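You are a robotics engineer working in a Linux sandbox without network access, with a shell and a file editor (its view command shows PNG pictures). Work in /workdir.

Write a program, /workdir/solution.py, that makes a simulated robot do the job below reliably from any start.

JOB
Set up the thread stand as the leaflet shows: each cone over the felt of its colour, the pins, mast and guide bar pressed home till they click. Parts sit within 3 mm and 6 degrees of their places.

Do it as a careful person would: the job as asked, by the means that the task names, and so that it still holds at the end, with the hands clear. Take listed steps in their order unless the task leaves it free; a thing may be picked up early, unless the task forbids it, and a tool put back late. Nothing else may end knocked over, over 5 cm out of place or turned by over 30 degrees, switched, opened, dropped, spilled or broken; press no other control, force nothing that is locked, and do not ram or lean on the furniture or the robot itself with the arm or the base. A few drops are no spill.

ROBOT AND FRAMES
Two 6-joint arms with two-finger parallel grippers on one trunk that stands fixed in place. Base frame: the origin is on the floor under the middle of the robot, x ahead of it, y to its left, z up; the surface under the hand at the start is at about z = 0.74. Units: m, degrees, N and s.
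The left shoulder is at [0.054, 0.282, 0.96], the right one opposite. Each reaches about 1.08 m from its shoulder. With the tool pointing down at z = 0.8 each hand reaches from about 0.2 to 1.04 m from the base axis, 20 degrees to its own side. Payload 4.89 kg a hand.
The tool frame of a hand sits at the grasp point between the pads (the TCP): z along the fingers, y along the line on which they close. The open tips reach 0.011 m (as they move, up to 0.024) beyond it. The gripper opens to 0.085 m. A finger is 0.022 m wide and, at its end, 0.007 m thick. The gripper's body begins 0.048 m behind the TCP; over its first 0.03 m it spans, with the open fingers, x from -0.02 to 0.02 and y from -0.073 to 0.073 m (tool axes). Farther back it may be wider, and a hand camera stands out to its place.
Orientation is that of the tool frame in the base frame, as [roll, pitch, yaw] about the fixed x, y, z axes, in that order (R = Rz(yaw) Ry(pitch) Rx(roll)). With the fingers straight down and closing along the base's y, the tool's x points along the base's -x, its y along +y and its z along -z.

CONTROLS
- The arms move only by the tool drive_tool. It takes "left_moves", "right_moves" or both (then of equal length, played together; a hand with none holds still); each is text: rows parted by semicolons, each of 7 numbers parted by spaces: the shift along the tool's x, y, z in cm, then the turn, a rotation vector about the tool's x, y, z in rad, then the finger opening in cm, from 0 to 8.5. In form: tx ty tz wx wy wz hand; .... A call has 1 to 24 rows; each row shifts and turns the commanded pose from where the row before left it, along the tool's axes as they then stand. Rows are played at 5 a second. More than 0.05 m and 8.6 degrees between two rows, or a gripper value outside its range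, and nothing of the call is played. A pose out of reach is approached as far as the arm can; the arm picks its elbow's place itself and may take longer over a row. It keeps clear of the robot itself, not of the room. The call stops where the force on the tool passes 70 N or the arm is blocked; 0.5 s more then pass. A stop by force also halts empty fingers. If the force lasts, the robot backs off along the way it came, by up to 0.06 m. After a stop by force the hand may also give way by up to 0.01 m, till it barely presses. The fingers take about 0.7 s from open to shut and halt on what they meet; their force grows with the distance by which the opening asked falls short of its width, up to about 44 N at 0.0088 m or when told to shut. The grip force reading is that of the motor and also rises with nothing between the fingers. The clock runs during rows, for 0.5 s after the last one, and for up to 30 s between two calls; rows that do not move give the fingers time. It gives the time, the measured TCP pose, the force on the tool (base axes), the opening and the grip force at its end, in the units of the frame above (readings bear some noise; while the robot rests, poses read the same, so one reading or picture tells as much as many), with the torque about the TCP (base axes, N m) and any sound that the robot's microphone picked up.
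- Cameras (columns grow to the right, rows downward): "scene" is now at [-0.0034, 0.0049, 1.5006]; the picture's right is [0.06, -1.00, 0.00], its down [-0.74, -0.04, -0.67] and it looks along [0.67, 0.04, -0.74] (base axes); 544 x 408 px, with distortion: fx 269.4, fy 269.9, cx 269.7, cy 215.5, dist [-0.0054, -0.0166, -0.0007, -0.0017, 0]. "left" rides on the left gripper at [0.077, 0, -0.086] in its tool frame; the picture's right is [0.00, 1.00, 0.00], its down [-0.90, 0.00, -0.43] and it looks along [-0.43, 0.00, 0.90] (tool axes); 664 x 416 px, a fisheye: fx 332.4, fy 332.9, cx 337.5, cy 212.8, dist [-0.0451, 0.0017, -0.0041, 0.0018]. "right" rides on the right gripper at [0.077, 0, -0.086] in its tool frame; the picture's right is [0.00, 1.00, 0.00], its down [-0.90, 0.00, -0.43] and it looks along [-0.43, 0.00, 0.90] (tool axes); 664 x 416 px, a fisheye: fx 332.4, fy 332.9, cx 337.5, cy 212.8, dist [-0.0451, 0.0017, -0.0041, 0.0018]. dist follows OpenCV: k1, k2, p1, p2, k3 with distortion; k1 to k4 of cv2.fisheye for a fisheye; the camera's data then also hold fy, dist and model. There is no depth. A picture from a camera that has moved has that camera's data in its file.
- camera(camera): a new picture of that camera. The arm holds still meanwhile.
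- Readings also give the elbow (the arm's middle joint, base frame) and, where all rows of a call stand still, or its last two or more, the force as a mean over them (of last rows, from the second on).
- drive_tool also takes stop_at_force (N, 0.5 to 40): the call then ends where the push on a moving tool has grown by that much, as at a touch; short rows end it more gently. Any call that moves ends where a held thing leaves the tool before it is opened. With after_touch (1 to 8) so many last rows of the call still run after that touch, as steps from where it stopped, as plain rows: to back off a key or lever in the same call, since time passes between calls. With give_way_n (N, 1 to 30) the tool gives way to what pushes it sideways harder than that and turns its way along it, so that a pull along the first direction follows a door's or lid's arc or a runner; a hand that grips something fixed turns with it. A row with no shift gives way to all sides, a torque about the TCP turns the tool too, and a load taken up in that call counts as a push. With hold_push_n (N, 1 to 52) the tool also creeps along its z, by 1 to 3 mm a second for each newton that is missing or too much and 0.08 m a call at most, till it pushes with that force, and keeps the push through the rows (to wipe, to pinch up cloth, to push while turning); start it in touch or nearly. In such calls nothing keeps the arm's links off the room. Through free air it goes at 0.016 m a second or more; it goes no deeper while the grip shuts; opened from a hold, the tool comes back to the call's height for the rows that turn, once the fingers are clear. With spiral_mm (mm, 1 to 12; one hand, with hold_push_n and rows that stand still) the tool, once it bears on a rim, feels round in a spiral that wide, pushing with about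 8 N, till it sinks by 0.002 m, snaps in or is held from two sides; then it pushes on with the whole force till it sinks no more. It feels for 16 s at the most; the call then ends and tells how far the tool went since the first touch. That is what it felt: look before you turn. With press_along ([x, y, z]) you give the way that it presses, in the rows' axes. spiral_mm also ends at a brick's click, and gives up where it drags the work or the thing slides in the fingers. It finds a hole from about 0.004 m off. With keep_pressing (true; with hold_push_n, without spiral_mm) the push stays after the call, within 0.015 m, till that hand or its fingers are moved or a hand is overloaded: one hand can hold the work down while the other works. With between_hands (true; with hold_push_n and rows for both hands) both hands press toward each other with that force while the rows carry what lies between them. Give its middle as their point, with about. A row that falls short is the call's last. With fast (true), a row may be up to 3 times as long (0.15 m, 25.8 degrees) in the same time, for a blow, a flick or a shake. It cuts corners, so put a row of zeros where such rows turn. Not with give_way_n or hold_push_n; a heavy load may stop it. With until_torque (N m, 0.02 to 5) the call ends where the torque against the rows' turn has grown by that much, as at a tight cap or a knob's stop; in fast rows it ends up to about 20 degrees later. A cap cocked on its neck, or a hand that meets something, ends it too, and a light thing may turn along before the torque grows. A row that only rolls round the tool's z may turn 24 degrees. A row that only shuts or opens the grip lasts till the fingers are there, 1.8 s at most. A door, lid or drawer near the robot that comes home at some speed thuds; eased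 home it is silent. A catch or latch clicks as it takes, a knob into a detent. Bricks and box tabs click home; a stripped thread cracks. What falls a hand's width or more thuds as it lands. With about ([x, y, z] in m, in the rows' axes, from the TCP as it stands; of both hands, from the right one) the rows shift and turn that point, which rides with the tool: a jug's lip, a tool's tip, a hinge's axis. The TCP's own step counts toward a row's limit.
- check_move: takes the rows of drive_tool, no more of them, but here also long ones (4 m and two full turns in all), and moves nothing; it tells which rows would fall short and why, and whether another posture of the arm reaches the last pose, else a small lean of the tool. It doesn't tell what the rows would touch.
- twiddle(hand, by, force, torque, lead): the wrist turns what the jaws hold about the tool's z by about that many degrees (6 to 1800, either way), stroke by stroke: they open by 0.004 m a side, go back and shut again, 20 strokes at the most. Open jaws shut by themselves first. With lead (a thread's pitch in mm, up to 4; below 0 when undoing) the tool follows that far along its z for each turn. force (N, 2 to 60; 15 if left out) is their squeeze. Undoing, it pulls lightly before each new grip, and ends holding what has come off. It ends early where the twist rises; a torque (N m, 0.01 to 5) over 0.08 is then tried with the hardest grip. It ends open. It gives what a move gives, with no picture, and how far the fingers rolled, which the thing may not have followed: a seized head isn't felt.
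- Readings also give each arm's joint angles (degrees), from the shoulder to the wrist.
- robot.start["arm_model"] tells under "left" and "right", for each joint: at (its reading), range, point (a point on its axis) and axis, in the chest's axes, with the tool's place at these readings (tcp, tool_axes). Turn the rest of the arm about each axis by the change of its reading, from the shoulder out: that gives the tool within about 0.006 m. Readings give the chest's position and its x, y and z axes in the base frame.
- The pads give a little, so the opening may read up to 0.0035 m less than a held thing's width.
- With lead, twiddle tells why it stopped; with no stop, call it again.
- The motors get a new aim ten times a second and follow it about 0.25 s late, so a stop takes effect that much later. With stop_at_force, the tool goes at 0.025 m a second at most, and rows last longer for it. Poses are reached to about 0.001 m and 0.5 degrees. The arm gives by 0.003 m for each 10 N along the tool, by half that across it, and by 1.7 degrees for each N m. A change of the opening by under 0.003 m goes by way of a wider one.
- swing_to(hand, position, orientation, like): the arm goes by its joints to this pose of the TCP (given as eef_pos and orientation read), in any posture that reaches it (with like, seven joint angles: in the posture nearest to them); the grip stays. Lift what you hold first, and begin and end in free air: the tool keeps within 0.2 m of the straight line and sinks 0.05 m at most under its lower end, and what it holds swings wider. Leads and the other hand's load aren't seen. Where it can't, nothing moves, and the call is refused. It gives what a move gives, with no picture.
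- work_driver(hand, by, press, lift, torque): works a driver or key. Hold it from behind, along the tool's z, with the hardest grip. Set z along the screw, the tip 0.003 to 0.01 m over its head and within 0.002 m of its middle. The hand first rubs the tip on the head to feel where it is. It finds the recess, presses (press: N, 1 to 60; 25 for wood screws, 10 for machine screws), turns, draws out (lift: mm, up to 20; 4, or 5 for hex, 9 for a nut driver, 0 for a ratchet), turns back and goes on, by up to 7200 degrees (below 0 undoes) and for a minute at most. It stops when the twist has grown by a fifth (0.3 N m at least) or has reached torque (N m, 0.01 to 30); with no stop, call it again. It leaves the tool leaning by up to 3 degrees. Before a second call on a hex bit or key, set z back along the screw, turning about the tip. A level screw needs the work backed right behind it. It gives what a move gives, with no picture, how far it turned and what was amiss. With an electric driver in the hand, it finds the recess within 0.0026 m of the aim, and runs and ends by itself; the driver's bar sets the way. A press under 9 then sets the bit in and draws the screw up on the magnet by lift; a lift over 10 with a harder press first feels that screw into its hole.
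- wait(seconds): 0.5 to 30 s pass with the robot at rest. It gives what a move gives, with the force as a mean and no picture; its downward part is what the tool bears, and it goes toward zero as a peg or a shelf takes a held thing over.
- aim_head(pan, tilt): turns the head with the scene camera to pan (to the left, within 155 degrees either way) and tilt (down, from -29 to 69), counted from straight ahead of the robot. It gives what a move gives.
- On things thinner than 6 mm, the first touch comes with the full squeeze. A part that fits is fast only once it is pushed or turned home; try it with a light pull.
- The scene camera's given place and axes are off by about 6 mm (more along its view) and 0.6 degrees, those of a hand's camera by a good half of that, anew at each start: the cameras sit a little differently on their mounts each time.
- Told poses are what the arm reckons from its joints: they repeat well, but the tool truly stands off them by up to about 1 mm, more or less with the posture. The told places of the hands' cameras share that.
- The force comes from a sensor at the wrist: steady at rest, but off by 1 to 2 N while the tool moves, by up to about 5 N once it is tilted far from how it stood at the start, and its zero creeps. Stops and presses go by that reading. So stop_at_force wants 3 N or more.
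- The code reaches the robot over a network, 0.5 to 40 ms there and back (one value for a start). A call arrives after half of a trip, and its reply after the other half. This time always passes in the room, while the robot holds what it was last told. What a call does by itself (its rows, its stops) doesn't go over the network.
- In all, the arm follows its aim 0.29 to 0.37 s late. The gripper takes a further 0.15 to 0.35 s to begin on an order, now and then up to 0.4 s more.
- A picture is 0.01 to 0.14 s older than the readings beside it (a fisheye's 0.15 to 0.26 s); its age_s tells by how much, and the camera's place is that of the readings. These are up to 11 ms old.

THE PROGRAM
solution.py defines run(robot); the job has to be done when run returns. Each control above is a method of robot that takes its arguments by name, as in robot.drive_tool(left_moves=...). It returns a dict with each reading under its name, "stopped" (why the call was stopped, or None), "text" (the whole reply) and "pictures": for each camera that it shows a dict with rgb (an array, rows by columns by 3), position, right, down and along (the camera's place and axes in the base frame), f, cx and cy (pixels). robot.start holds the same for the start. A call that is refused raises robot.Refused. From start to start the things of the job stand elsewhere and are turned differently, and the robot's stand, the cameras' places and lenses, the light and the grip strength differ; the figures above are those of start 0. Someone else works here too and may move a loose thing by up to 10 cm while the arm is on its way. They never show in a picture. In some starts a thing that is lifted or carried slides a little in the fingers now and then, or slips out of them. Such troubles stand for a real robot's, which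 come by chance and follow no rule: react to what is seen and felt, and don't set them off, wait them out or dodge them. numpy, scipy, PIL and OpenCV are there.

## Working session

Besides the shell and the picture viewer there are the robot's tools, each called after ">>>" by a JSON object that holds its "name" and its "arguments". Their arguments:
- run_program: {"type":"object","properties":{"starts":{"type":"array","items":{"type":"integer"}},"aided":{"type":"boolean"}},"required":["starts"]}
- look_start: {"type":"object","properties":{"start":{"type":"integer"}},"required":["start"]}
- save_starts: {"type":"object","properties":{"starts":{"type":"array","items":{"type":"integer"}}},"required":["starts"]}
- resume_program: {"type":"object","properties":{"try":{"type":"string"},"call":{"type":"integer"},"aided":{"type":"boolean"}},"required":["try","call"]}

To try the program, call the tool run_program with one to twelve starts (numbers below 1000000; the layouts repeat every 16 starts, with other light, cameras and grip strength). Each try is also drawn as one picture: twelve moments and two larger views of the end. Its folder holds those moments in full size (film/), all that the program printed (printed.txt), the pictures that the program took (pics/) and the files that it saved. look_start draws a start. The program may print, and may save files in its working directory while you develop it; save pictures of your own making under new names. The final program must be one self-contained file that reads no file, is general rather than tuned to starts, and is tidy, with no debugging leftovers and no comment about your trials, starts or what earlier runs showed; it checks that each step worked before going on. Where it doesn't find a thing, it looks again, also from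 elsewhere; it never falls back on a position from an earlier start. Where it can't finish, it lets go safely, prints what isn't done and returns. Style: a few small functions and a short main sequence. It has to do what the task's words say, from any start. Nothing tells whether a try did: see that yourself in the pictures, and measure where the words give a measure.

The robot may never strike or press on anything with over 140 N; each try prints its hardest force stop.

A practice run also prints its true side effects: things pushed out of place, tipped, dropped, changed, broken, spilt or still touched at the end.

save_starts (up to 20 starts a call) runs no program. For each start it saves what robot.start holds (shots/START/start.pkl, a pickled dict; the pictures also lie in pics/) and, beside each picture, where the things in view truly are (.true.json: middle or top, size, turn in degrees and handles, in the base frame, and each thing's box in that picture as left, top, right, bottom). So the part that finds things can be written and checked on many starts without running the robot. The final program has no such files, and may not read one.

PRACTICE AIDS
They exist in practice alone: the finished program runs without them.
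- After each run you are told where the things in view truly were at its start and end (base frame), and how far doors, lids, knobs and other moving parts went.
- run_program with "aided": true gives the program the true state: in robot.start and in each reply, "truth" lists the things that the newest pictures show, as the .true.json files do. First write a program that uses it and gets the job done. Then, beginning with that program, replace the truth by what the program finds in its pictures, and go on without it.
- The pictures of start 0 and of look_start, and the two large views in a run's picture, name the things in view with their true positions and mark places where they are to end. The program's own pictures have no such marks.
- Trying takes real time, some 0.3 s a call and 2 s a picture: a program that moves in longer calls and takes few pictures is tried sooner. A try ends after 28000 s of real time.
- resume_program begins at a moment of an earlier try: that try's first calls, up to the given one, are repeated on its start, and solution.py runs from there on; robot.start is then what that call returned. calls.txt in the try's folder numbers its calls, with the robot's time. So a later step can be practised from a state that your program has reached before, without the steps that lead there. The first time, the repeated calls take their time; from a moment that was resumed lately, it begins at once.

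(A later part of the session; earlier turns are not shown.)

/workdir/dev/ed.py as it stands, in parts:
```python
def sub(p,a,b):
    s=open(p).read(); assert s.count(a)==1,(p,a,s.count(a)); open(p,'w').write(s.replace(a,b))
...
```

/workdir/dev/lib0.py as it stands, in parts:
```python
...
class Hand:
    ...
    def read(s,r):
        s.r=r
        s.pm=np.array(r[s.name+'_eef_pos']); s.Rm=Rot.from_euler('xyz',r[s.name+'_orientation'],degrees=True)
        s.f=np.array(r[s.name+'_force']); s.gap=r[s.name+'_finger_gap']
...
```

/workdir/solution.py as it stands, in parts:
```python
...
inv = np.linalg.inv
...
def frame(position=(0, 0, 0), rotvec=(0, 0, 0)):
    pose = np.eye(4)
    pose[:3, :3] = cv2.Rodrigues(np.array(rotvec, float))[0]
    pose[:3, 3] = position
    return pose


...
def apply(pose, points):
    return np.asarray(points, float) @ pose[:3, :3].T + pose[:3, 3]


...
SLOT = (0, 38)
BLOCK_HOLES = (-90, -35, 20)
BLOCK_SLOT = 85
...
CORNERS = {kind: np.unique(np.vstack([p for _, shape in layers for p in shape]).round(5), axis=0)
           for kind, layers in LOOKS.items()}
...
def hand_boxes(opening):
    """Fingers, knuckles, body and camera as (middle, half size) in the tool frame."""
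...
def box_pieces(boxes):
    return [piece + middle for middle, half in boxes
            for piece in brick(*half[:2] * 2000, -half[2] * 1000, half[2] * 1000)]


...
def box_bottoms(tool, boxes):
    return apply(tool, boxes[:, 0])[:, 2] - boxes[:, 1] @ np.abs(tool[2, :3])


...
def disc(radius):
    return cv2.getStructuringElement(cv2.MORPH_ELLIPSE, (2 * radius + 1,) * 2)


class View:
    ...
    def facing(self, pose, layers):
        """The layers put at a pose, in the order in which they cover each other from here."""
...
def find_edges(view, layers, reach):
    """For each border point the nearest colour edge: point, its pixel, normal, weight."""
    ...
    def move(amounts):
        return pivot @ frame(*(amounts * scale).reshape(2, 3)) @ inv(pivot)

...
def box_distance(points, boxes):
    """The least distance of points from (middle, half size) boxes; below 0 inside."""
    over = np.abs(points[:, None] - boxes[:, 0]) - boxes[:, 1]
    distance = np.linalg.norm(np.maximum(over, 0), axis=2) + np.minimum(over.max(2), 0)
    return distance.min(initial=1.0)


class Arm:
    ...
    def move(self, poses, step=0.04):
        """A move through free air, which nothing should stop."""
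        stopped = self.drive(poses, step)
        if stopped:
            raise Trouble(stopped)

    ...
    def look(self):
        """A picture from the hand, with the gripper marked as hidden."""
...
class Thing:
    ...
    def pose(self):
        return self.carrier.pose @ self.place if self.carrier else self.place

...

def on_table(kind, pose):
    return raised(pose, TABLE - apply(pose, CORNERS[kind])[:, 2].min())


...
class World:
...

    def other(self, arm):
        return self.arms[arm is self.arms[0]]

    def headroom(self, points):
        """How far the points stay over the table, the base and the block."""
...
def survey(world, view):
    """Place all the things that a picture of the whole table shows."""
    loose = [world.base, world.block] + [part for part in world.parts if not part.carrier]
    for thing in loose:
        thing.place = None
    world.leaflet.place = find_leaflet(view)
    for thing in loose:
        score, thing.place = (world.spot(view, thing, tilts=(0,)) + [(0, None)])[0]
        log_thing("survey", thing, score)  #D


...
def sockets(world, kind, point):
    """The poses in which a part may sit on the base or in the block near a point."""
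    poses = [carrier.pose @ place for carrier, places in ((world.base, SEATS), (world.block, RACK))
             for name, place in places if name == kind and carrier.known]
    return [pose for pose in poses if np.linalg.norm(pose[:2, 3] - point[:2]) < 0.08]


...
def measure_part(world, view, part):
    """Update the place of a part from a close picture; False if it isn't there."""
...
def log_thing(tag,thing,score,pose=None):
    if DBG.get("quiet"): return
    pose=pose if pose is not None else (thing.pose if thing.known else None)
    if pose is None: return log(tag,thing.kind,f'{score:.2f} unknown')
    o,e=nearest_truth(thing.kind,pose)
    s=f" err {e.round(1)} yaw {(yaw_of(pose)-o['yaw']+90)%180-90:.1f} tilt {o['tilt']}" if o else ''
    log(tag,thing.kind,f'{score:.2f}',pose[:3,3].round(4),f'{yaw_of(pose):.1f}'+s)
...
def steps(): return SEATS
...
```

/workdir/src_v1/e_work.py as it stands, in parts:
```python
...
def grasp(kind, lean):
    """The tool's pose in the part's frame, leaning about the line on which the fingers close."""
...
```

```bash
cd /workdir && cat src/e_work.py
```

```text
# ---------------------------------------------------------------- choosing grasps

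@dataclass
class Way:
    """How a kind of part is handled (metres)."""
    stroke: float    # from first meeting its socket or pin to home
    tips: float      # height of the fingertips on it when it stands
    width: float     # its width between the pads there
    waist: float     # where on its axis it is best taken when it has fallen over
    girth: float     # its width there
    turns: int       # in how many turns about its axis it looks the same
    clicks: bool = False
    slides: float = 0    # the last stretch it goes by itself, where the pin would meet the palm
    shifts: tuple = (0,)    # other waists, along its length


WAYS = {"pin": Way(0.012, 0.066, 0.008, 0.04, 0.008, 24, True, shifts=np.arange(-1, 7) * 0.01),
        "holder": Way(0.0905, 0.007, 0.025, 0.0015, 0.048, 24, slides=0.017),
        "cone": Way(0.0875, 0.032, 0.045, 0.045, 0.044, 24),
        "cap": Way(0.0195, 0.0045, 0.017, 0.0015, 0.032, 24),
        "mast": Way(0.012, 0.105, 0.011, 0.07, 0.012, 2, True, shifts=np.arange(-4, 7) * 0.01),
        "bar": Way(0.0115, 0.003, 0.018, 0.008, 0.016, 2, True, shifts=np.arange(-3, 4) * 0.03)}
NO_WAY = 100
MEETING = (0.55, 0, 1.05)


def way_of(kind):
    return WAYS[family(kind)]


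def spins(count):
    return np.arange(count) * 360 / count


@dataclass
class Grasp:
    """A way to take a part: the tool's pose in the part's frame, and what speaks against it."""
    arm: Arm
    hold: np.ndarray
    width: float
    opening: float
    cost: float = 0


def strain(arm, tool, rise, opening, cloud):
    """How awkward it is for a hand to be at a pose and to rise from it."""
    poses = [tool, raised(tool, rise)]
    spare = min(arm.posture(pose)[0] for pose in poses)
    if spare < 0:
        return NO_WAY
    gap = min(arm.clearance(pose, opening, cloud) for pose in poses)
    return (abs(arm.posture(tool)[1]) / 120 + 2 * ramp(spare, 0.015, 0)
            + 8 * ramp(gap, 0.025, 0) ** 2 + NO_WAY * (gap < 0.003))


def finger_room(world, tool, *openings):
    """How far the fingers stay over the table, the base and the block."""
    corners = np.vstack([box_corners(hand_boxes(opening)[3:]) for opening in openings])
    return world.headroom(apply(tool, corners.reshape(-1, 3)))


def workable(world, part, holds, width, opening):
    """The grasps that either hand can make of these (hold, cost) pairs, the easiest first."""
    cloud = world.cloud(but=[part])
    grasps = [Grasp(arm, hold, width, opening,
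                    cost + strain(arm, part.pose @ hold, 0.06, opening, cloud))
              for hold, cost in holds if finger_room(world, part.pose @ hold, opening) > 0
              for arm in world.arms]
    return sorted((grasp for grasp in grasps if grasp.cost < NO_WAY), key=lambda grasp: grasp.cost)


def top_holds(kind, lean, turns):
    """Holds from above, leaning about the line on which the fingers close."""
    way, slant = way_of(kind), np.radians(lean)
    aside = min(0.012 * np.sin(slant), 0.006)
    height = way.tips + 0.005 * np.cos(slant) + (0.011 - aside) * np.sin(slant)
    hold = (frame((0, 0, height)) @ turn("y", -lean) @ FINGERS_DOWN
            @ frame((-aside, 0, 0.005 - fingertip(way.width))))
    return [turn("z", spin) @ hold for spin in spins(4 if kind == "mast" else turns)]


def standing_grasps(world, part, lean):
    """Grasps of an upright part; of a round one, only the easiest for each hand."""
    way = way_of(part.kind)
    holds = [(hold, lean / 5) for hold in top_holds(part.kind, lean, way.turns)]
    grasps = workable(world, part, holds, way.width, way.width + 0.026)
    easiest = {grasp.arm: grasp for grasp in reversed(grasps)}
    return grasps if way.turns == 2 else list(easiest.values())


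def hinges(part):
    """Headings of the level axes about which a part can be turned upright."""
    if part.kind == "bar":
        return [yaw_of(part.pose), yaw_of(part.pose) + 180]
    if abs(part.pose[2, 2]) < 0.9:
        return [hinge_of(part.pose)]
    return yaw_of(part.pose) + spins(6)


def lying_grasps(world, part, hinge, tips=(0,), play=0.026):
    """Grasps of a part however it lies, closing along its hinge (a bar: across it)."""
    way, holds = way_of(part.kind), []
    opening, lengthwise = way.girth + play, UP
    if part.kind == "bar":
        hinge, lengthwise = hinge + 90, np.eye(3)[0]
    for shift, lean, tip, heading in product(way.shifts, range(-40, 61, 10), tips, (90, 270)):
        waist = apply(part.pose, UP * way.waist + lengthwise * shift)
        tool = (frame(waist) @ turn("z", hinge) @ turn("x", lean) @ turn("y", tip)
                @ turn("z", heading) @ FINGERS_DOWN @ frame((0, 0, 0.005 - fingertip(way.girth))))
        rise = max(0.003 - finger_room(world, tool, way.girth, opening), 0)
        cost = abs(lean) / 30 + abs(tip) / 4 + 30 * abs(shift) + 5 * ramp(rise, 0.008, 0.014)
        under = waist[2] - box_bottoms(tool, hand_boxes(way.girth)[3:]).min()
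        if rise < (under - 0.0015 if part.kind in RODS else 0.014):
            holds.append((inv(part.pose) @ raised(tool, rise), cost))
    return workable(world, part, holds, way.girth, opening)


def best_placing(world, arm, part, seat, grip):
    """The easiest turn of the part on its seat: (strain, the seat turned so)."""
    way, options = way_of(part.kind), []
    under = [other for other in world.parts if other.carrier is world.base
             and np.linalg.norm((other.place - seat)[:2, 3]) < 0.01]
    cloud = world.cloud(but=[part] + under)
    for spin in spins(way.turns):
        goal = seat @ turn("z", spin)
        tool = world.base.pose @ goal @ inv(grip)
        along_row = abs(tool[:3, 1] @ world.base.pose[:3, 1])
        options.append((strain(arm, tool, way.stroke + 0.025, way.width + 0.026, cloud) + along_row,
                        goal))
    return min(options, key=lambda option: option[0])


def plan(world, part, seat):
    """The best grasp with which to take an upright part straight to its seat, or None."""
    best, least = None, NO_WAY
    for lean in (0, 8, 16, 24, 30, 36) if tilt_of(part.pose) < 15 else ():
        for grasp in standing_grasps(world, part, lean):
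            if grasp.cost < least:
                cost = grasp.cost + best_placing(world, grasp.arm, part, seat, inv(grasp.hold))[0]
                best, least = min((best, least), (grasp, cost), key=lambda option: option[1])
        if least < 3:
            break
    if best: log(f"plan {part.kind}: {best.arm.name} cost {least:.1f} lean {180 - tilt_of(best.hold):.0f} roll {best.arm.posture(part.pose @ best.hold)[1]:.0f}")  #D
    return best


def meeting(part, give, receive, cloud):
    """Where a part passes between two hands that lean toward each other: (strain, its pose)."""
    one, other = give.hold[:3, 2], receive.hold[:3, 2]
    if not -0.6 < one @ other < 0.8:
        return NO_WAY, None
    left, up = (other - one) * give.arm.side, -(one + other)
    attitude = np.eye(4)
    attitude[:3, :3] = [axis / np.linalg.norm(axis) for axis in (np.cross(left, up), left, up)]
    pose = frame(MEETING) @ attitude @ frame(-MIDDLES[part.kind])
    cost = sum(strain(grasp.arm, pose @ grasp.hold, 0.03, grasp.opening, cloud)
               for grasp in (give, receive))
    if cost < NO_WAY:
        points = apply(inv(receive.hold) @ give.hold, np.vstack(box_pieces(hand_boxes(give.opening))))
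        gap = box_distance(points, hand_boxes(receive.opening))
        cost += 8 * ramp(gap, 0.025, 0) ** 2 + NO_WAY * (gap < 0.008)
    return cost + 2 * abs(give.hold[:3, 1] @ receive.hold[:3, 1]), pose


def plan_pass(world, part, seat):
    """How one hand can pick up a fallen part and pass it to the other, for a hold from above.

    Gives both grasps and the part's pose between the hands, or None.
    """
    if part.kind in RODS and lying_flat(part.kind, part.pose) is not None:
        part.place = lying_flat(part.kind, part.pose)
    elif part.kind != "bar":
        return None
    way, cloud = way_of(part.kind), world.cloud(but=[part])
    receives = [Grasp(arm, hold, way.width, way.width + 0.026,
                      lean / 5 + best_placing(world, arm, part, seat, inv(hold))[0])
                for arm in world.arms for lean in (0, 16, 30)
                for hold in top_holds(part.kind, lean, min(way.turns, 4))]
    best, least = None, NO_WAY
    for give in lying_grasps(world, part, hinges(part)[0]):
        for receive in receives:
            if receive.arm is not give.arm and give.cost + receive.cost < least:
                cost, pose = meeting(part, give, receive, cloud)
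                if give.cost + receive.cost + cost < least:
                    best, least = (give, receive, pose), give.cost + receive.cost + cost
    if best: log(f"pass {part.kind}: {best[0].arm.name} gives, cost {least:.1f} ({best[0].cost:.1f} {best[1].cost:.1f}) at {best[0].hold[:3, 3].round(3)} lean {180 - tilt_of(part.pose @ best[0].hold):.0f} / {180 - tilt_of(best[1].hold):.0f} meet {180 - tilt_of(best[2] @ best[0].hold):.0f} rolls {best[0].arm.posture(best[2] @ best[0].hold)[1]:.0f} {best[1].arm.posture(best[2] @ best[1].hold)[1]:.0f} cross {best[0].hold[:3, 1] @ best[1].hold[:3, 1]:.1f}")  #D
    return best


def best_spot(world, part, grasp, attitude):
    """The tool's pose that puts a part down on a free place, tilted as given, or None."""
    arm, cloud = grasp.arm, world.cloud(but=[part])
    others = cKDTree(cloud[:, :2])
    spots = np.array([(x, y * arm.side) for x in np.arange(0.54, 0.83, 0.04)
                      for y in np.arange(-0.1, 0.39, 0.04)])
    room = (np.minimum(others.query(spots)[0], 0.13)
            - 0.15 * np.linalg.norm(spots - (0.6, 0.2 * arm.side), axis=1))
    corners, middle = apply(attitude, CORNERS[part.kind]), apply(attitude, MIDDLES[part.kind])
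    fingers = box_bottoms(attitude @ grasp.hold, hand_boxes(grasp.width)[3:])
    centred = shifted(attitude, (*-middle[:2], -min(corners[:, 2].min(), fingers.min())))
    options = []
    for spot in spots[np.argsort(-room)[:12:3]]:
        for yaw in spins(12):
            pose = frame((*spot, TABLE + 0.001)) @ turn("z", yaw) @ centred
            cost = strain(arm, pose @ grasp.hold, 0.06, min(grasp.width + 0.02, grasp.opening), cloud)
            if cost < NO_WAY:
                gap = others.query(apply(pose, CORNERS[part.kind])[:, :2])[0].min()
                options.append((cost + pose[0, 2] + 8 * ramp(gap, 0.06, 0) ** 2, pose @ grasp.hold))
    return min(options, key=lambda option: option[0], default=(NO_WAY, None))[1]


def turned(part, hinge, tilt):
    """A part's attitude with the hinge along x, turned toward upright till it has that tilt."""
    by = tilt - tilt_of(part.pose)
    return turn("x", by if part.kind in RODS else min(by, 0)) @ turn("z", -hinge) @ part.pose


def plan_turnover(world, part, tips, play):
    """How to put a part down as nearly upright as can be: (grasp, the tool's pose then)."""
    tilt = tilt_of(part.pose)  #D
    grasps = [(hinge, grasp) for hinge in hinges(part)
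              for grasp in lying_grasps(world, part, hinge, tips, play)]
    shorts = (0,) if part.kind in RODS else (0, 10, 20, 30)
    for rest in TILTS[family(part.kind)]:
        options = [(grasp.cost + short / 5, grasp, turned(part, hinge, rest + short))
                   for short in shorts for hinge, grasp in grasps]
        options = [option for option in options if (option[2] @ option[1].hold)[2, 2] < -0.5]
        for cost, grasp, attitude in sorted(options, key=lambda option: option[0])[:20]:
            tool = best_spot(world, part, grasp, attitude)
            if tool is not None:
                log(f"turnover {part.kind}: {grasp.arm.name} cost {cost:.1f} tilt {tilt:.0f}->{tilt_of(tool @ inv(grasp.hold)):.0f} leans {180 - tilt_of(part.pose @ grasp.hold):.0f} {180 - tilt_of(tool):.0f} rolls {grasp.arm.posture(part.pose @ grasp.hold)[1]:.0f} {grasp.arm.posture(tool)[1]:.0f}", tool[:3, 3])  #D
                return grasp, tool
    return None, None


# ---------------------------------------------------------------- taking and putting down

def measure_part(world, view, part):
    """Update the place of a part from a close picture; False if it isn't there."""
    layers, pose = LOOKS[part.kind], part.pose
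    if not part.carrier:
        pose = match([view], layers, pose, MIDDLES[part.kind], 0.022)[1]
    spin = 4 if part.kind == "bar" else 0.05
    pose, share = refine([view], layers, pose, (3, 3, 0.3, 0.05, 0.05, spin),
                         (5, 3, 3) if part.carrier else (10, 6, 3, 3))
    log_thing("measured", part, share, pose)  #D
    if share > 0.45:
        part.place = inv(part.carrier.pose) @ pose if part.carrier else pose
    return share > 0.45


def approach(world, part, grasp, rise):
    """Bring the open hand over a part and look at it; True if it is where it was expected."""
    arm, expected, carrier = grasp.arm, part.pose, part.carrier
    arm.opening = grasp.opening
    world.go(arm, raised(expected @ grasp.hold, rise))
    just_studied = part.last is not None and not carrier
    if tilt_of(expected) > 15 or measure_part(world, arm.look(), part) or just_studied:
        return apart(part.pose, expected) < 0.012
    if carrier:
        locate(world, carrier)
    if apart(part.pose, expected) < 0.002:
        part.lose()
    return False


def close_on(arm, tool, kind, pose, grasp):
    """Shut the hand on a part if it got to its place; False, and open, if the part isn't in it."""
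    if apart(arm.pose, tool) > 0.006:
        return False
    arm.set_fingers(0)
    arm.grip = inv(arm.pose) @ pose
    if kind == "mast" and (abs(arm.grip[1, 0]) > 0.7) != (arm.gap > 0.01):
        arm.grip = arm.grip @ turn("z", 90)
        log("mast turned")  #D
    if abs(arm.gap - grasp.width) < 0.007:
        return True
    log("   gap", arm.gap)  #D
    arm.set_fingers(grasp.opening)
    return False


def take(world, part, grasp):
    """Take a part and lift it clear; False if it has moved in the meantime."""
    arm = grasp.arm
    top = apply(part.pose, CORNERS[part.kind])[:, 2].max()
    rise = top + 0.025 - box_bottoms(part.pose @ grasp.hold, hand_boxes(grasp.opening)).min()
    if not approach(world, part, grasp, rise):
        return False
    tool = part.pose @ grasp.hold
    arm.move([raised(tool, rise - 0.02)], 0.015)
    deeper = 0.0025 if part.kind in RODS and tilt_of(part.pose) > 15 else 0
    if arm.drive([raised(tool, -deeper)], 0.008, stop_at_force=6):
        log("   touched", ((arm.pose - tool)[:3, 3] * 1000).round(1), arm.force, f"lean {180 - tilt_of(tool):.0f}")  #D
        arm.move([raised(arm.pose, 0.001)])
    shut = close_on(arm, tool, part.kind, part.pose, grasp)
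    part.lose()
    if not shut:
        arm.drive([raised(arm.pose, rise)])
        raise Trouble(f"the fingers did not get the {part.kind}")
    arm.part = part
    log_grip("shut", arm, part)  #D
    arm.move([raised(arm.pose, 0.016)], 0.006)
    arm.move([raised(arm.pose, 0.02)], 0.02)
    return True


def hand_over(world, give, receive, pose):
    """Pass the held part to the other hand, in mid-air."""
    giver, taker, part = give.arm, receive.arm, give.arm.part
    world.go(giver, pose @ give.hold)
    tool, back = giver.pose @ inv(give.hold) @ receive.hold, frame((0, 0, -0.09))
    taker.opening = receive.opening
    taker.travel(tool @ back, np.vstack([world.cloud(), giver.cloud()]))
    taker.drive([tool], 0.008, stop_at_force=6)
    if close_on(taker, tool, part.kind, giver.pose @ giver.grip, receive):
        giver.part, taker.part = None, part
        log_grip("passed", taker, part)  #D
        giver.set_fingers(give.opening)
    empty, full = (giver, taker) if taker.part else (taker, giver)
    empty.move([empty.pose @ back], 0.015)
    empty.travel(empty.rest, np.vstack([world.cloud(), full.cloud()]))
    if giver.part:
        let_go(world, giver)
        raise Trouble(f"the {part.kind} did not pass to the other hand")


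def put_down(world, arm, tool):
    """Lower the held part to the table, let it go and draw the hand back."""
    world.go(arm, raised(tool, 0.03))
    arm.drive([raised(tool, -0.004)], 0.006, stop_at_force=4)
    arm.forget()
    arm.opening = min(arm.gap + 0.02, 0.085)
    arm.drive([raised(arm.pose, 0.002)], still=4)
    back = shifted(arm.pose, -0.06 * arm.pose[:3, 2] * (1 - UP))
    arm.move([back, raised(back, 0.08)], 0.01)


def let_go(world, arm):
    """Put the held part down on a free place."""
    grasp = Grasp(arm, inv(arm.grip), arm.gap, 0.085)
    for tilt in (92, 75, 55, 25, 0) if arm.part.kind in RODS else (0, tilt_of(arm.pose @ arm.grip)):
        tool = best_spot(world, arm.part, grasp, turn("x", tilt))
        if tool is not None:
            return put_down(world, arm, tool)
    raise Trouble(f"there is no room for the {arm.part.kind}")


def fetch(world, kind, seat):
    """Do the next thing toward having a part of that kind in a hand; gives that hand, or None."""
    part = min((part for part in world.parts if part.kind == kind and not part.home),
               key=lambda part: part.known)
    if not part.known:
        find(world, part.carrier or part)
    if not way_of(kind).clicks and tilt_of(part.pose) < 6:
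        if apart(part.pose, world.base.pose @ seat) < 0.004:
            part.place, part.carrier, part.home = seat, world.base, True
            return None
    grasp = plan(world, part, seat)
    if grasp:
        return grasp.arm if take(world, part, grasp) else None
    passing = plan_pass(world, part, seat)
    if passing:
        if take(world, part, passing[0]):
            hand_over(world, *passing)
        return world.busy_arm()
    for tips, play in ((0, -7, 7), 0.026), (range(-30, 31, 10), 0.013), (range(-30, 31, 10), 0.004):
        grasp, tool = plan_turnover(world, part, tips, play)
        if grasp:
            return put_down(world, grasp.arm, tool) if take(world, part, grasp) else None
    part.lose()
    raise Trouble(f"no hand can get at the {kind}")


# ---------------------------------------------------------------- fitting

POKES = sorted(((0.0015 * (i + j % 2 / 2), 0.0013 * j) for i in range(-4, 4) for j in range(-2, 3)),
               key=lambda poke: np.hypot(poke[0] / 1.3, poke[1]))[:19]
BESIDE = (0, 0.005)


def measure_grip(arm, view):
    """Update how the held part sits in the fingers; False if it can't be made out."""
    layers, held, rod = LOOKS[arm.part.kind], arm.pose @ arm.grip, arm.part.kind in RODS
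    pivot = arm.pose @ frame((0, 0, 0.012))
    pose, share = refine([view], layers, held, (1.5, 0.7, 0.5, 0.1, 0.4, 0.3), (6, 3, 3), pivot)
    log_grip(f"in hand {share:.2f}", arm, arm.part, pose)  #D
    if not rod and (share < 0.78 or apart(pose, held) > 0.003):
        slid = [raised(pivot @ turn("y", swing) @ inv(pivot) @ held, -slide)
                for swing in (0, -8, 8) for slide in np.arange(0, 0.025, 0.004)]
        fits = [refine([view], layers, start, (1.2, 0.7, 2, 0.3, 3, 0.3), (6, 3, 3), pivot)
                for start in slid]
        pose, share = max([(pose, share + 0.02)] + fits, key=lambda fit: fit[1])
        log_grip(f"  again {share:.2f}", arm, arm.part, pose)  #D
    if share > (0.65 if rod else 0.45):
        arm.grip = inv(arm.pose) @ pose
    view.hide(placed(arm.pose @ arm.grip, layers))
    return rod or share > 0.45


def align(world, arm, seat):
    """Bring the held part over its seat, by a picture of both; gives the seat's pose, or None."""
    part = arm.part
    if not world.base.known:
        find(world, world.base)
    cost, spun = best_placing(world, arm, part, seat, arm.grip)
    if cost >= NO_WAY:
        return let_go(world, arm)
    world.go(arm, raised(world.base.pose @ spun @ inv(arm.grip), way_of(part.kind).stroke + 0.022))
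    view = arm.look()
    if not measure_grip(arm, view):
        return let_go(world, arm)
    base = measure_carrier(world, view, world.base)
    if base is None:
        return locate(world, world.base)
    off = np.linalg.norm((arm.pose @ arm.grip - base @ spun)[:2, 3])
    return base @ spun if off < 0.008 else None


def touch_down(arm, goal, poke, highest, lowest):
    """Lower the held part, a little off its seat, till it meets something; gives its height."""
    home = goal @ inv(arm.grip)
    start = shifted(home, np.array([*poke, highest]) @ [np.cross(UP, home[:3, 1]), home[:3, 1], UP])
    arm.move([raised(arm.aim, max((start - arm.aim)[2, 3], 0)), start], 0.015)
    arm.drive([raised(arm.aim, lowest - highest)], 0.005, stop_at_force=4)
    log_grip("lowered", arm, arm.part, goal=goal)  #D
    return (arm.pose - home)[2, 3]


def insert(arm, goal):
    """Lower the part onto its seat, feeling for the hole if need be; False if it won't go in.

    A part that clicks sinks only a little by itself, so the rim's height is felt first.
    """
    way = way_of(arm.part.kind)
    rim, arm.heard = way.stroke, ""
    if way.clicks:
        rim = touch_down(arm, goal, BESIDE, rim + 0.02, -0.008)
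    for poke in POKES:
        if "snap" in arm.heard:
            return True
        height = touch_down(arm, goal, poke, rim + 0.006, way.slides or rim - way.stroke - 0.008)
        if height < rim - (0.003 if way.clicks else 0.008):
            return True
        rim = max(rim - 0.0005, height)
    return False


def press_home(arm):
    """Press the held part down till it clicks; False if the fingers slide on it instead."""
    start = arm.pose
    for force in (25, 35, 35):
        if "snap" not in arm.heard and apart(arm.pose, start) < 0.02:
            arm.drive([], still=8, hold_push_n=force, press_along=list(-arm.pose[2, :3]))
            log("pressed", arm.part.kind, arm.force, ((arm.pose - start)[:3, 3] * 1000).round(1), arm.heard)  #D
    return "snap" in arm.heard


def release(world, arm, seat):
    """Let go of a fitted part, rise clear of it and see that it sits on its seat."""
    way = way_of(arm.part.kind)
    part = arm.forget()
    arm.set_fingers(way.width + 0.026)
    part.place, part.carrier = seat, world.base
    top = apply(part.pose, CORNERS[part.kind])[:, 2].max()
    top = max(top, part.pose[2, 3] + way.stroke)
    arm.move([raised(arm.pose, top + 0.025 + arm.overhang(arm.pose) - arm.pose[2, 3])], 0.02)
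    view = arm.look()
    measure_carrier(world, view, world.base)
    pose, share = refine([view], LOOKS[part.kind], part.pose, (2, 2, 1, 0.05, 0.05, 2), (5, 3, 3))
    log_thing("seated", part, share, pose)  #D
    part.home = way.clicks or (share > 0.45 and abs((pose - part.pose)[2, 3]) < 0.003)
    if not part.home:
        part.lose()


def fit(world, kind, seat):
    """Go on with one step of the leaflet from wherever it stands; True once it is done."""
    arm = world.busy_arm() or fetch(world, kind, seat)
    goal = align(world, arm, seat) if arm else None
    if goal is not None:
        if not insert(arm, goal) or (way_of(kind).clicks and not press_home(arm)):
            arm.drive([raised(arm.pose, 0.045)], 0.01)
            let_go(world, arm)
            raise Trouble(f"the {kind} did not go in")
        release(world, arm, seat)
    return any(part.home and part.place is seat for part in world.parts)


# ---------------------------------------------------------------- the job

def finish(world):
    """Put down what is still held and take the hands away."""
    if world.busy_arm():
        let_go(world, world.busy_arm())
    world.park()
    return True


def persist(tries, action, *details):
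    """Repeat an action till it tells that it is done; False if it never does."""
    for _ in range(tries):
        try:
            if action(*details):
                return True
        except Trouble as trouble:
            print(trouble)
            log("TROUBLE", trouble)  #D
    return False


def run(robot):
    robot = Logged(robot)  #D
    world, to_do = World(robot), list(SEATS)
    if persist(3, prepare, world):
        if DBG.get("experiment"): return DBG["experiment"](world)  #D
        while to_do and persist(14, fit, world, *to_do[0]):
            to_do.pop(0)
    persist(3, finish, world)
    log_all(world.overview())  #D
    print("not done: " + ", ".join(kind for kind, _ in to_do) if to_do else "the stand is set up")
```

```bash
cd /workdir && cat dev/build.py dev/ed.py && python3 - <<'E'
exec(open('dev/ed.py').read())
sub(D,'''    def other(self, arm):
        return self.arms[arm is self.arms[0]]

''','')
E
python3 dev/build.py final && wc -l solution.py && python3 -m pyflakes solution.py; awk 'length>100' solution.py | wc -l; awk 'length>105' solution.py; grep -n "log\|DBG" solution.py
```

```text
import glob,sys,re
final=len(sys.argv)>1 and sys.argv[1]=='final'
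s=''.join(open(f).read() for f in sorted(glob.glob('/workdir/src/[a-y]_*.py' if final else '/workdir/src/[a-z]_*.py')))
if final: s=''.join(l for l in s.splitlines(True) if not l.rstrip().endswith('#D'))
open('/workdir/solution.py','w').write(s); compile(s,'solution.py','exec'); print(len(s.splitlines()),'lines')
def sub(p,a,b):
    s=open(p).read(); assert s.count(a)==1,(p,a,s.count(a)); open(p,'w').write(s.replace(a,b))
def between(p,a,b,new):
    s=open(p).read(); i=s.index(a); j=s.index(b,i) if b else len(s); open(p,'w').write(s[:i]+new+s[j:])
A,B,C,D,E=['/workdir/src/'+n for n in('a_models.py','b_vision.py','c_arm.py','d_world.py','e_work.py')]
1579 lines
1579 solution.py
9
SEATS += [(kind, frame(np.array([*SLOT, height]) / 1000)) for kind, height in (("mast", 6.5), ("bar", 156))]
RACK = [(kind, frame((0, y / 1000, 0.012))) for kind, y in zip(["pin"] * 3 + ["mast"], BLOCK_HOLES + (BLOCK_SLOT,))]
            if finds[-1][0] < 0.95 and all(np.linalg.norm((point - seen)[:2]) > 0.02 for seen in studied):
230:                like = ramp(np.log(value + chroma + 0.02), 0.3, -1.5)
232:                round_it = cv2.morphologyEx(value, cv2.MORPH_CLOSE, disc(8))
256:        faces = enclosed * cv2.morphologyEx(like, cv2.MORPH_CLOSE, disc(9))
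263:        self.explained |= (cv2.morphologyEx(labels, cv2.MORPH_GRADIENT, disc(3)) > 0) | (labels == 1)
python3.13: No module named pyflakes
```

```bash
cd /workdir && cat > dev/unused.py <<'E'
import ast,collections
src=open('/workdir/solution.py').read(); t=ast.parse(src)
loads=collections.Counter()
for n in ast.walk(t):
    if isinstance(n,ast.Name) and isinstance(n.ctx,ast.Load): loads[n.id]+=1
    if isinstance(n,ast.Attribute) and isinstance(n.ctx,ast.Load): loads[n.attr]+=1
for n in ast.walk(t):
    if isinstance(n,(ast.FunctionDef,ast.ClassDef)) and not loads[n.name] and n.name not in('run','__init__'): print('def',n.name)
    if isinstance(n,ast.alias) and not loads[n.asname or n.name]: print('import',n.name)
    if isinstance(n,ast.Attribute) and isinstance(n.ctx,ast.Store) and not loads[n.attr]: print('attr',n.attr)
    if isinstance(n,ast.FunctionDef):
        l={m.id for m in ast.walk(n) if isinstance(m,ast.Name) and isinstance(m.ctx,ast.Load)}
        s={m.id for m in ast.walk(n) if isinstance(m,ast.Name) and isinstance(m.ctx,ast.Store)}|{a.arg for a in n.args.args}
        for v in s-l-{'_','self'}: print('local',n.name,v)
        if n.end_lineno-n.lineno>30: print('long',n.name,n.end_lineno-n.lineno)
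for n in t.body:
    if isinstance(n,ast.Assign):
        for m in n.targets:
            if isinstance(m,ast.Name) and not loads[m.id]: print('const',m.id)
for i,l in enumerate(src.splitlines(),1):
    if len(l)>100: print(i,len(l),l)
E
python3 dev/unused.py
```

```text
local survey score
local plan_turnover cost
local measure_part world
137 108 SEATS += [(kind, frame(np.array([*SLOT, height]) / 1000)) for kind, height in (("mast", 6.5), ("bar", 156))]
138 116 RACK = [(kind, frame((0, y / 1000, 0.012))) for kind, y in zip(["pin"] * 3 + ["mast"], BLOCK_HOLES + (BLOCK_SLOT,))]
263 101         self.explained |= (cv2.morphologyEx(labels, cv2.MORPH_GRADIENT, disc(3)) > 0) | (labels == 1)
337 102     offset = steps[best] + np.clip(0.25 * (after - before) / (2 * top - before - after + 1e-9), -1, 1)
359 101         sights = [find_edges(view, view.facing(move(found) @ pose, layers), reach) for view in views]
953 101     tops = [apply(pose, CORNERS[part.kind])[:, 2].max() for pose in sockets(world, part.kind, point)]
990 106             if finds[-1][0] < 0.95 and all(np.linalg.norm((point - seen)[:2]) > 0.02 for seen in studied):
1233 102         points = apply(inv(receive.hold) @ give.hold, np.vstack(box_pieces(hand_boxes(give.opening))))
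1278 102             cost = strain(arm, pose @ grasp.hold, 0.06, min(grasp.width + 0.02, grasp.opening), cloud)
```

```bash
cd /workdir && python3 - <<'E'
exec(open('dev/ed.py').read())
sub(A,'''SEATS += [(kind, frame(np.array([*SLOT, height]) / 1000)) for kind, height in (("mast", 6.5), ("bar", 156))]
RACK = [(kind, frame((0, y / 1000, 0.012))) for kind, y in zip(["pin"] * 3 + ["mast"], BLOCK_HOLES + (BLOCK_SLOT,))]
''','''SEATS += [(kind, frame(np.array([*SLOT, height]) / 1000))
          for kind, height in (("mast", 6.5), ("bar", 156))]
RACK = [(kind, frame((0, y / 1000, 0.012)))
        for kind, y in zip(["pin"] * 3 + ["mast"], BLOCK_HOLES + (BLOCK_SLOT,))]
''')
sub(B,'''        self.explained |= (cv2.morphologyEx(labels, cv2.MORPH_GRADIENT, disc(3)) > 0) | (labels == 1)
''','''        edges = cv2.morphologyEx(labels, cv2.MORPH_GRADIENT, disc(3)) > 0
        self.explained |= edges | (labels == 1)
''')
sub(B,'''    offset = steps[best] + np.clip(0.25 * (after - before) / (2 * top - before - after + 1e-9), -1, 1)
''','''    vertex = 0.25 * (after - before) / (2 * top - before - after + 1e-9)
    offset = steps[best] + np.clip(vertex, -1, 1)
''')
sub(B,'''        sights = [find_edges(view, view.facing(move(found) @ pose, layers), reach) for view in views]
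''','''        moved = move(found) @ pose
        sights = [find_edges(view, view.facing(moved, layers), reach) for view in views]
''')
sub(D,'''    tops = [apply(pose, CORNERS[part.kind])[:, 2].max() for pose in sockets(world, part.kind, point)]
''','''    tops = [top_of(part.kind, pose) for pose in sockets(world, part.kind, point)]
''')
sub(D,'''def on_table(kind, pose):
''','''def top_of(kind, pose):
    return apply(pose, CORNERS[kind])[:, 2].max()


def on_table(kind, pose):
''')
sub(E,'''    top = apply(part.pose, CORNERS[part.kind])[:, 2].max()
    rise = top + 0.025 - box_bottoms(part.pose @ grasp.hold, hand_boxes(grasp.opening)).min()
''','''    tips = box_bottoms(part.pose @ grasp.hold, hand_boxes(grasp.opening)).min()
    rise = top_of(part.kind, part.pose) + 0.025 - tips
''')
sub(E,'''    top = apply(part.pose, CORNERS[part.kind])[:, 2].max()
    top = max(top, part.pose[2, 3] + way.stroke)
''','''    top = max(top_of(part.kind, part.pose), part.pose[2, 3] + way.stroke)
''')
sub(D,'''            if finds[-1][0] < 0.95 and all(np.linalg.norm((point - seen)[:2]) > 0.02 for seen in studied):
''','''            fresh = all(np.linalg.norm((point - seen)[:2]) > 0.02 for seen in studied)
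            if fresh and finds[-1][0] < 0.95:
''')
sub(E,'''        points = apply(inv(receive.hold) @ give.hold, np.vstack(box_pieces(hand_boxes(give.opening))))
        gap = box_distance(points, hand_boxes(receive.opening))
''','''        giver = np.vstack(box_pieces(hand_boxes(give.opening)))
        gap = box_distance(apply(inv(receive.hold) @ give.hold, giver), hand_boxes(receive.opening))
''')
sub(E,'''    options = []
    for spot in spots[np.argsort(-room)[:12:3]]:''','''    options, opening = [], min(grasp.width + 0.02, grasp.opening)
    for spot in spots[np.argsort(-room)[:12:3]]:''')
sub(E,'''0.06, min(grasp.width + 0.02, grasp.opening), cloud)''','''0.06, opening, cloud)''')
sub(E,'def measure_part(world, view, part):','def measure_part(view, part):')
sub(E,'measure_part(world, arm.look(), part)','measure_part(arm.look(), part)')
sub(D,'''        score, thing.place = (world.spot(view, thing, tilts=(0,)) + [(0, None)])[0]
        log_thing("survey", thing, score)  #D
''','''        thing.place = next((pose for _, pose in world.spot(view, thing, tilts=(0,))), None)
        log_thing("survey", thing, 0)  #D
''')
sub(E,'''        for cost, grasp, attitude in sorted(options, key=lambda option: option[0])[:20]:
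''','''        for _, grasp, attitude in sorted(options, key=lambda option: option[0])[:20]:
''')
sub(E,'cost {cost:.1f} tilt {tilt:.0f}','cost {_:.1f} tilt {tilt:.0f}')
E
python3 dev/build.py final && python3 dev/unused.py; cp solution.py sol_final_a.py
```

```text
1588 lines
```

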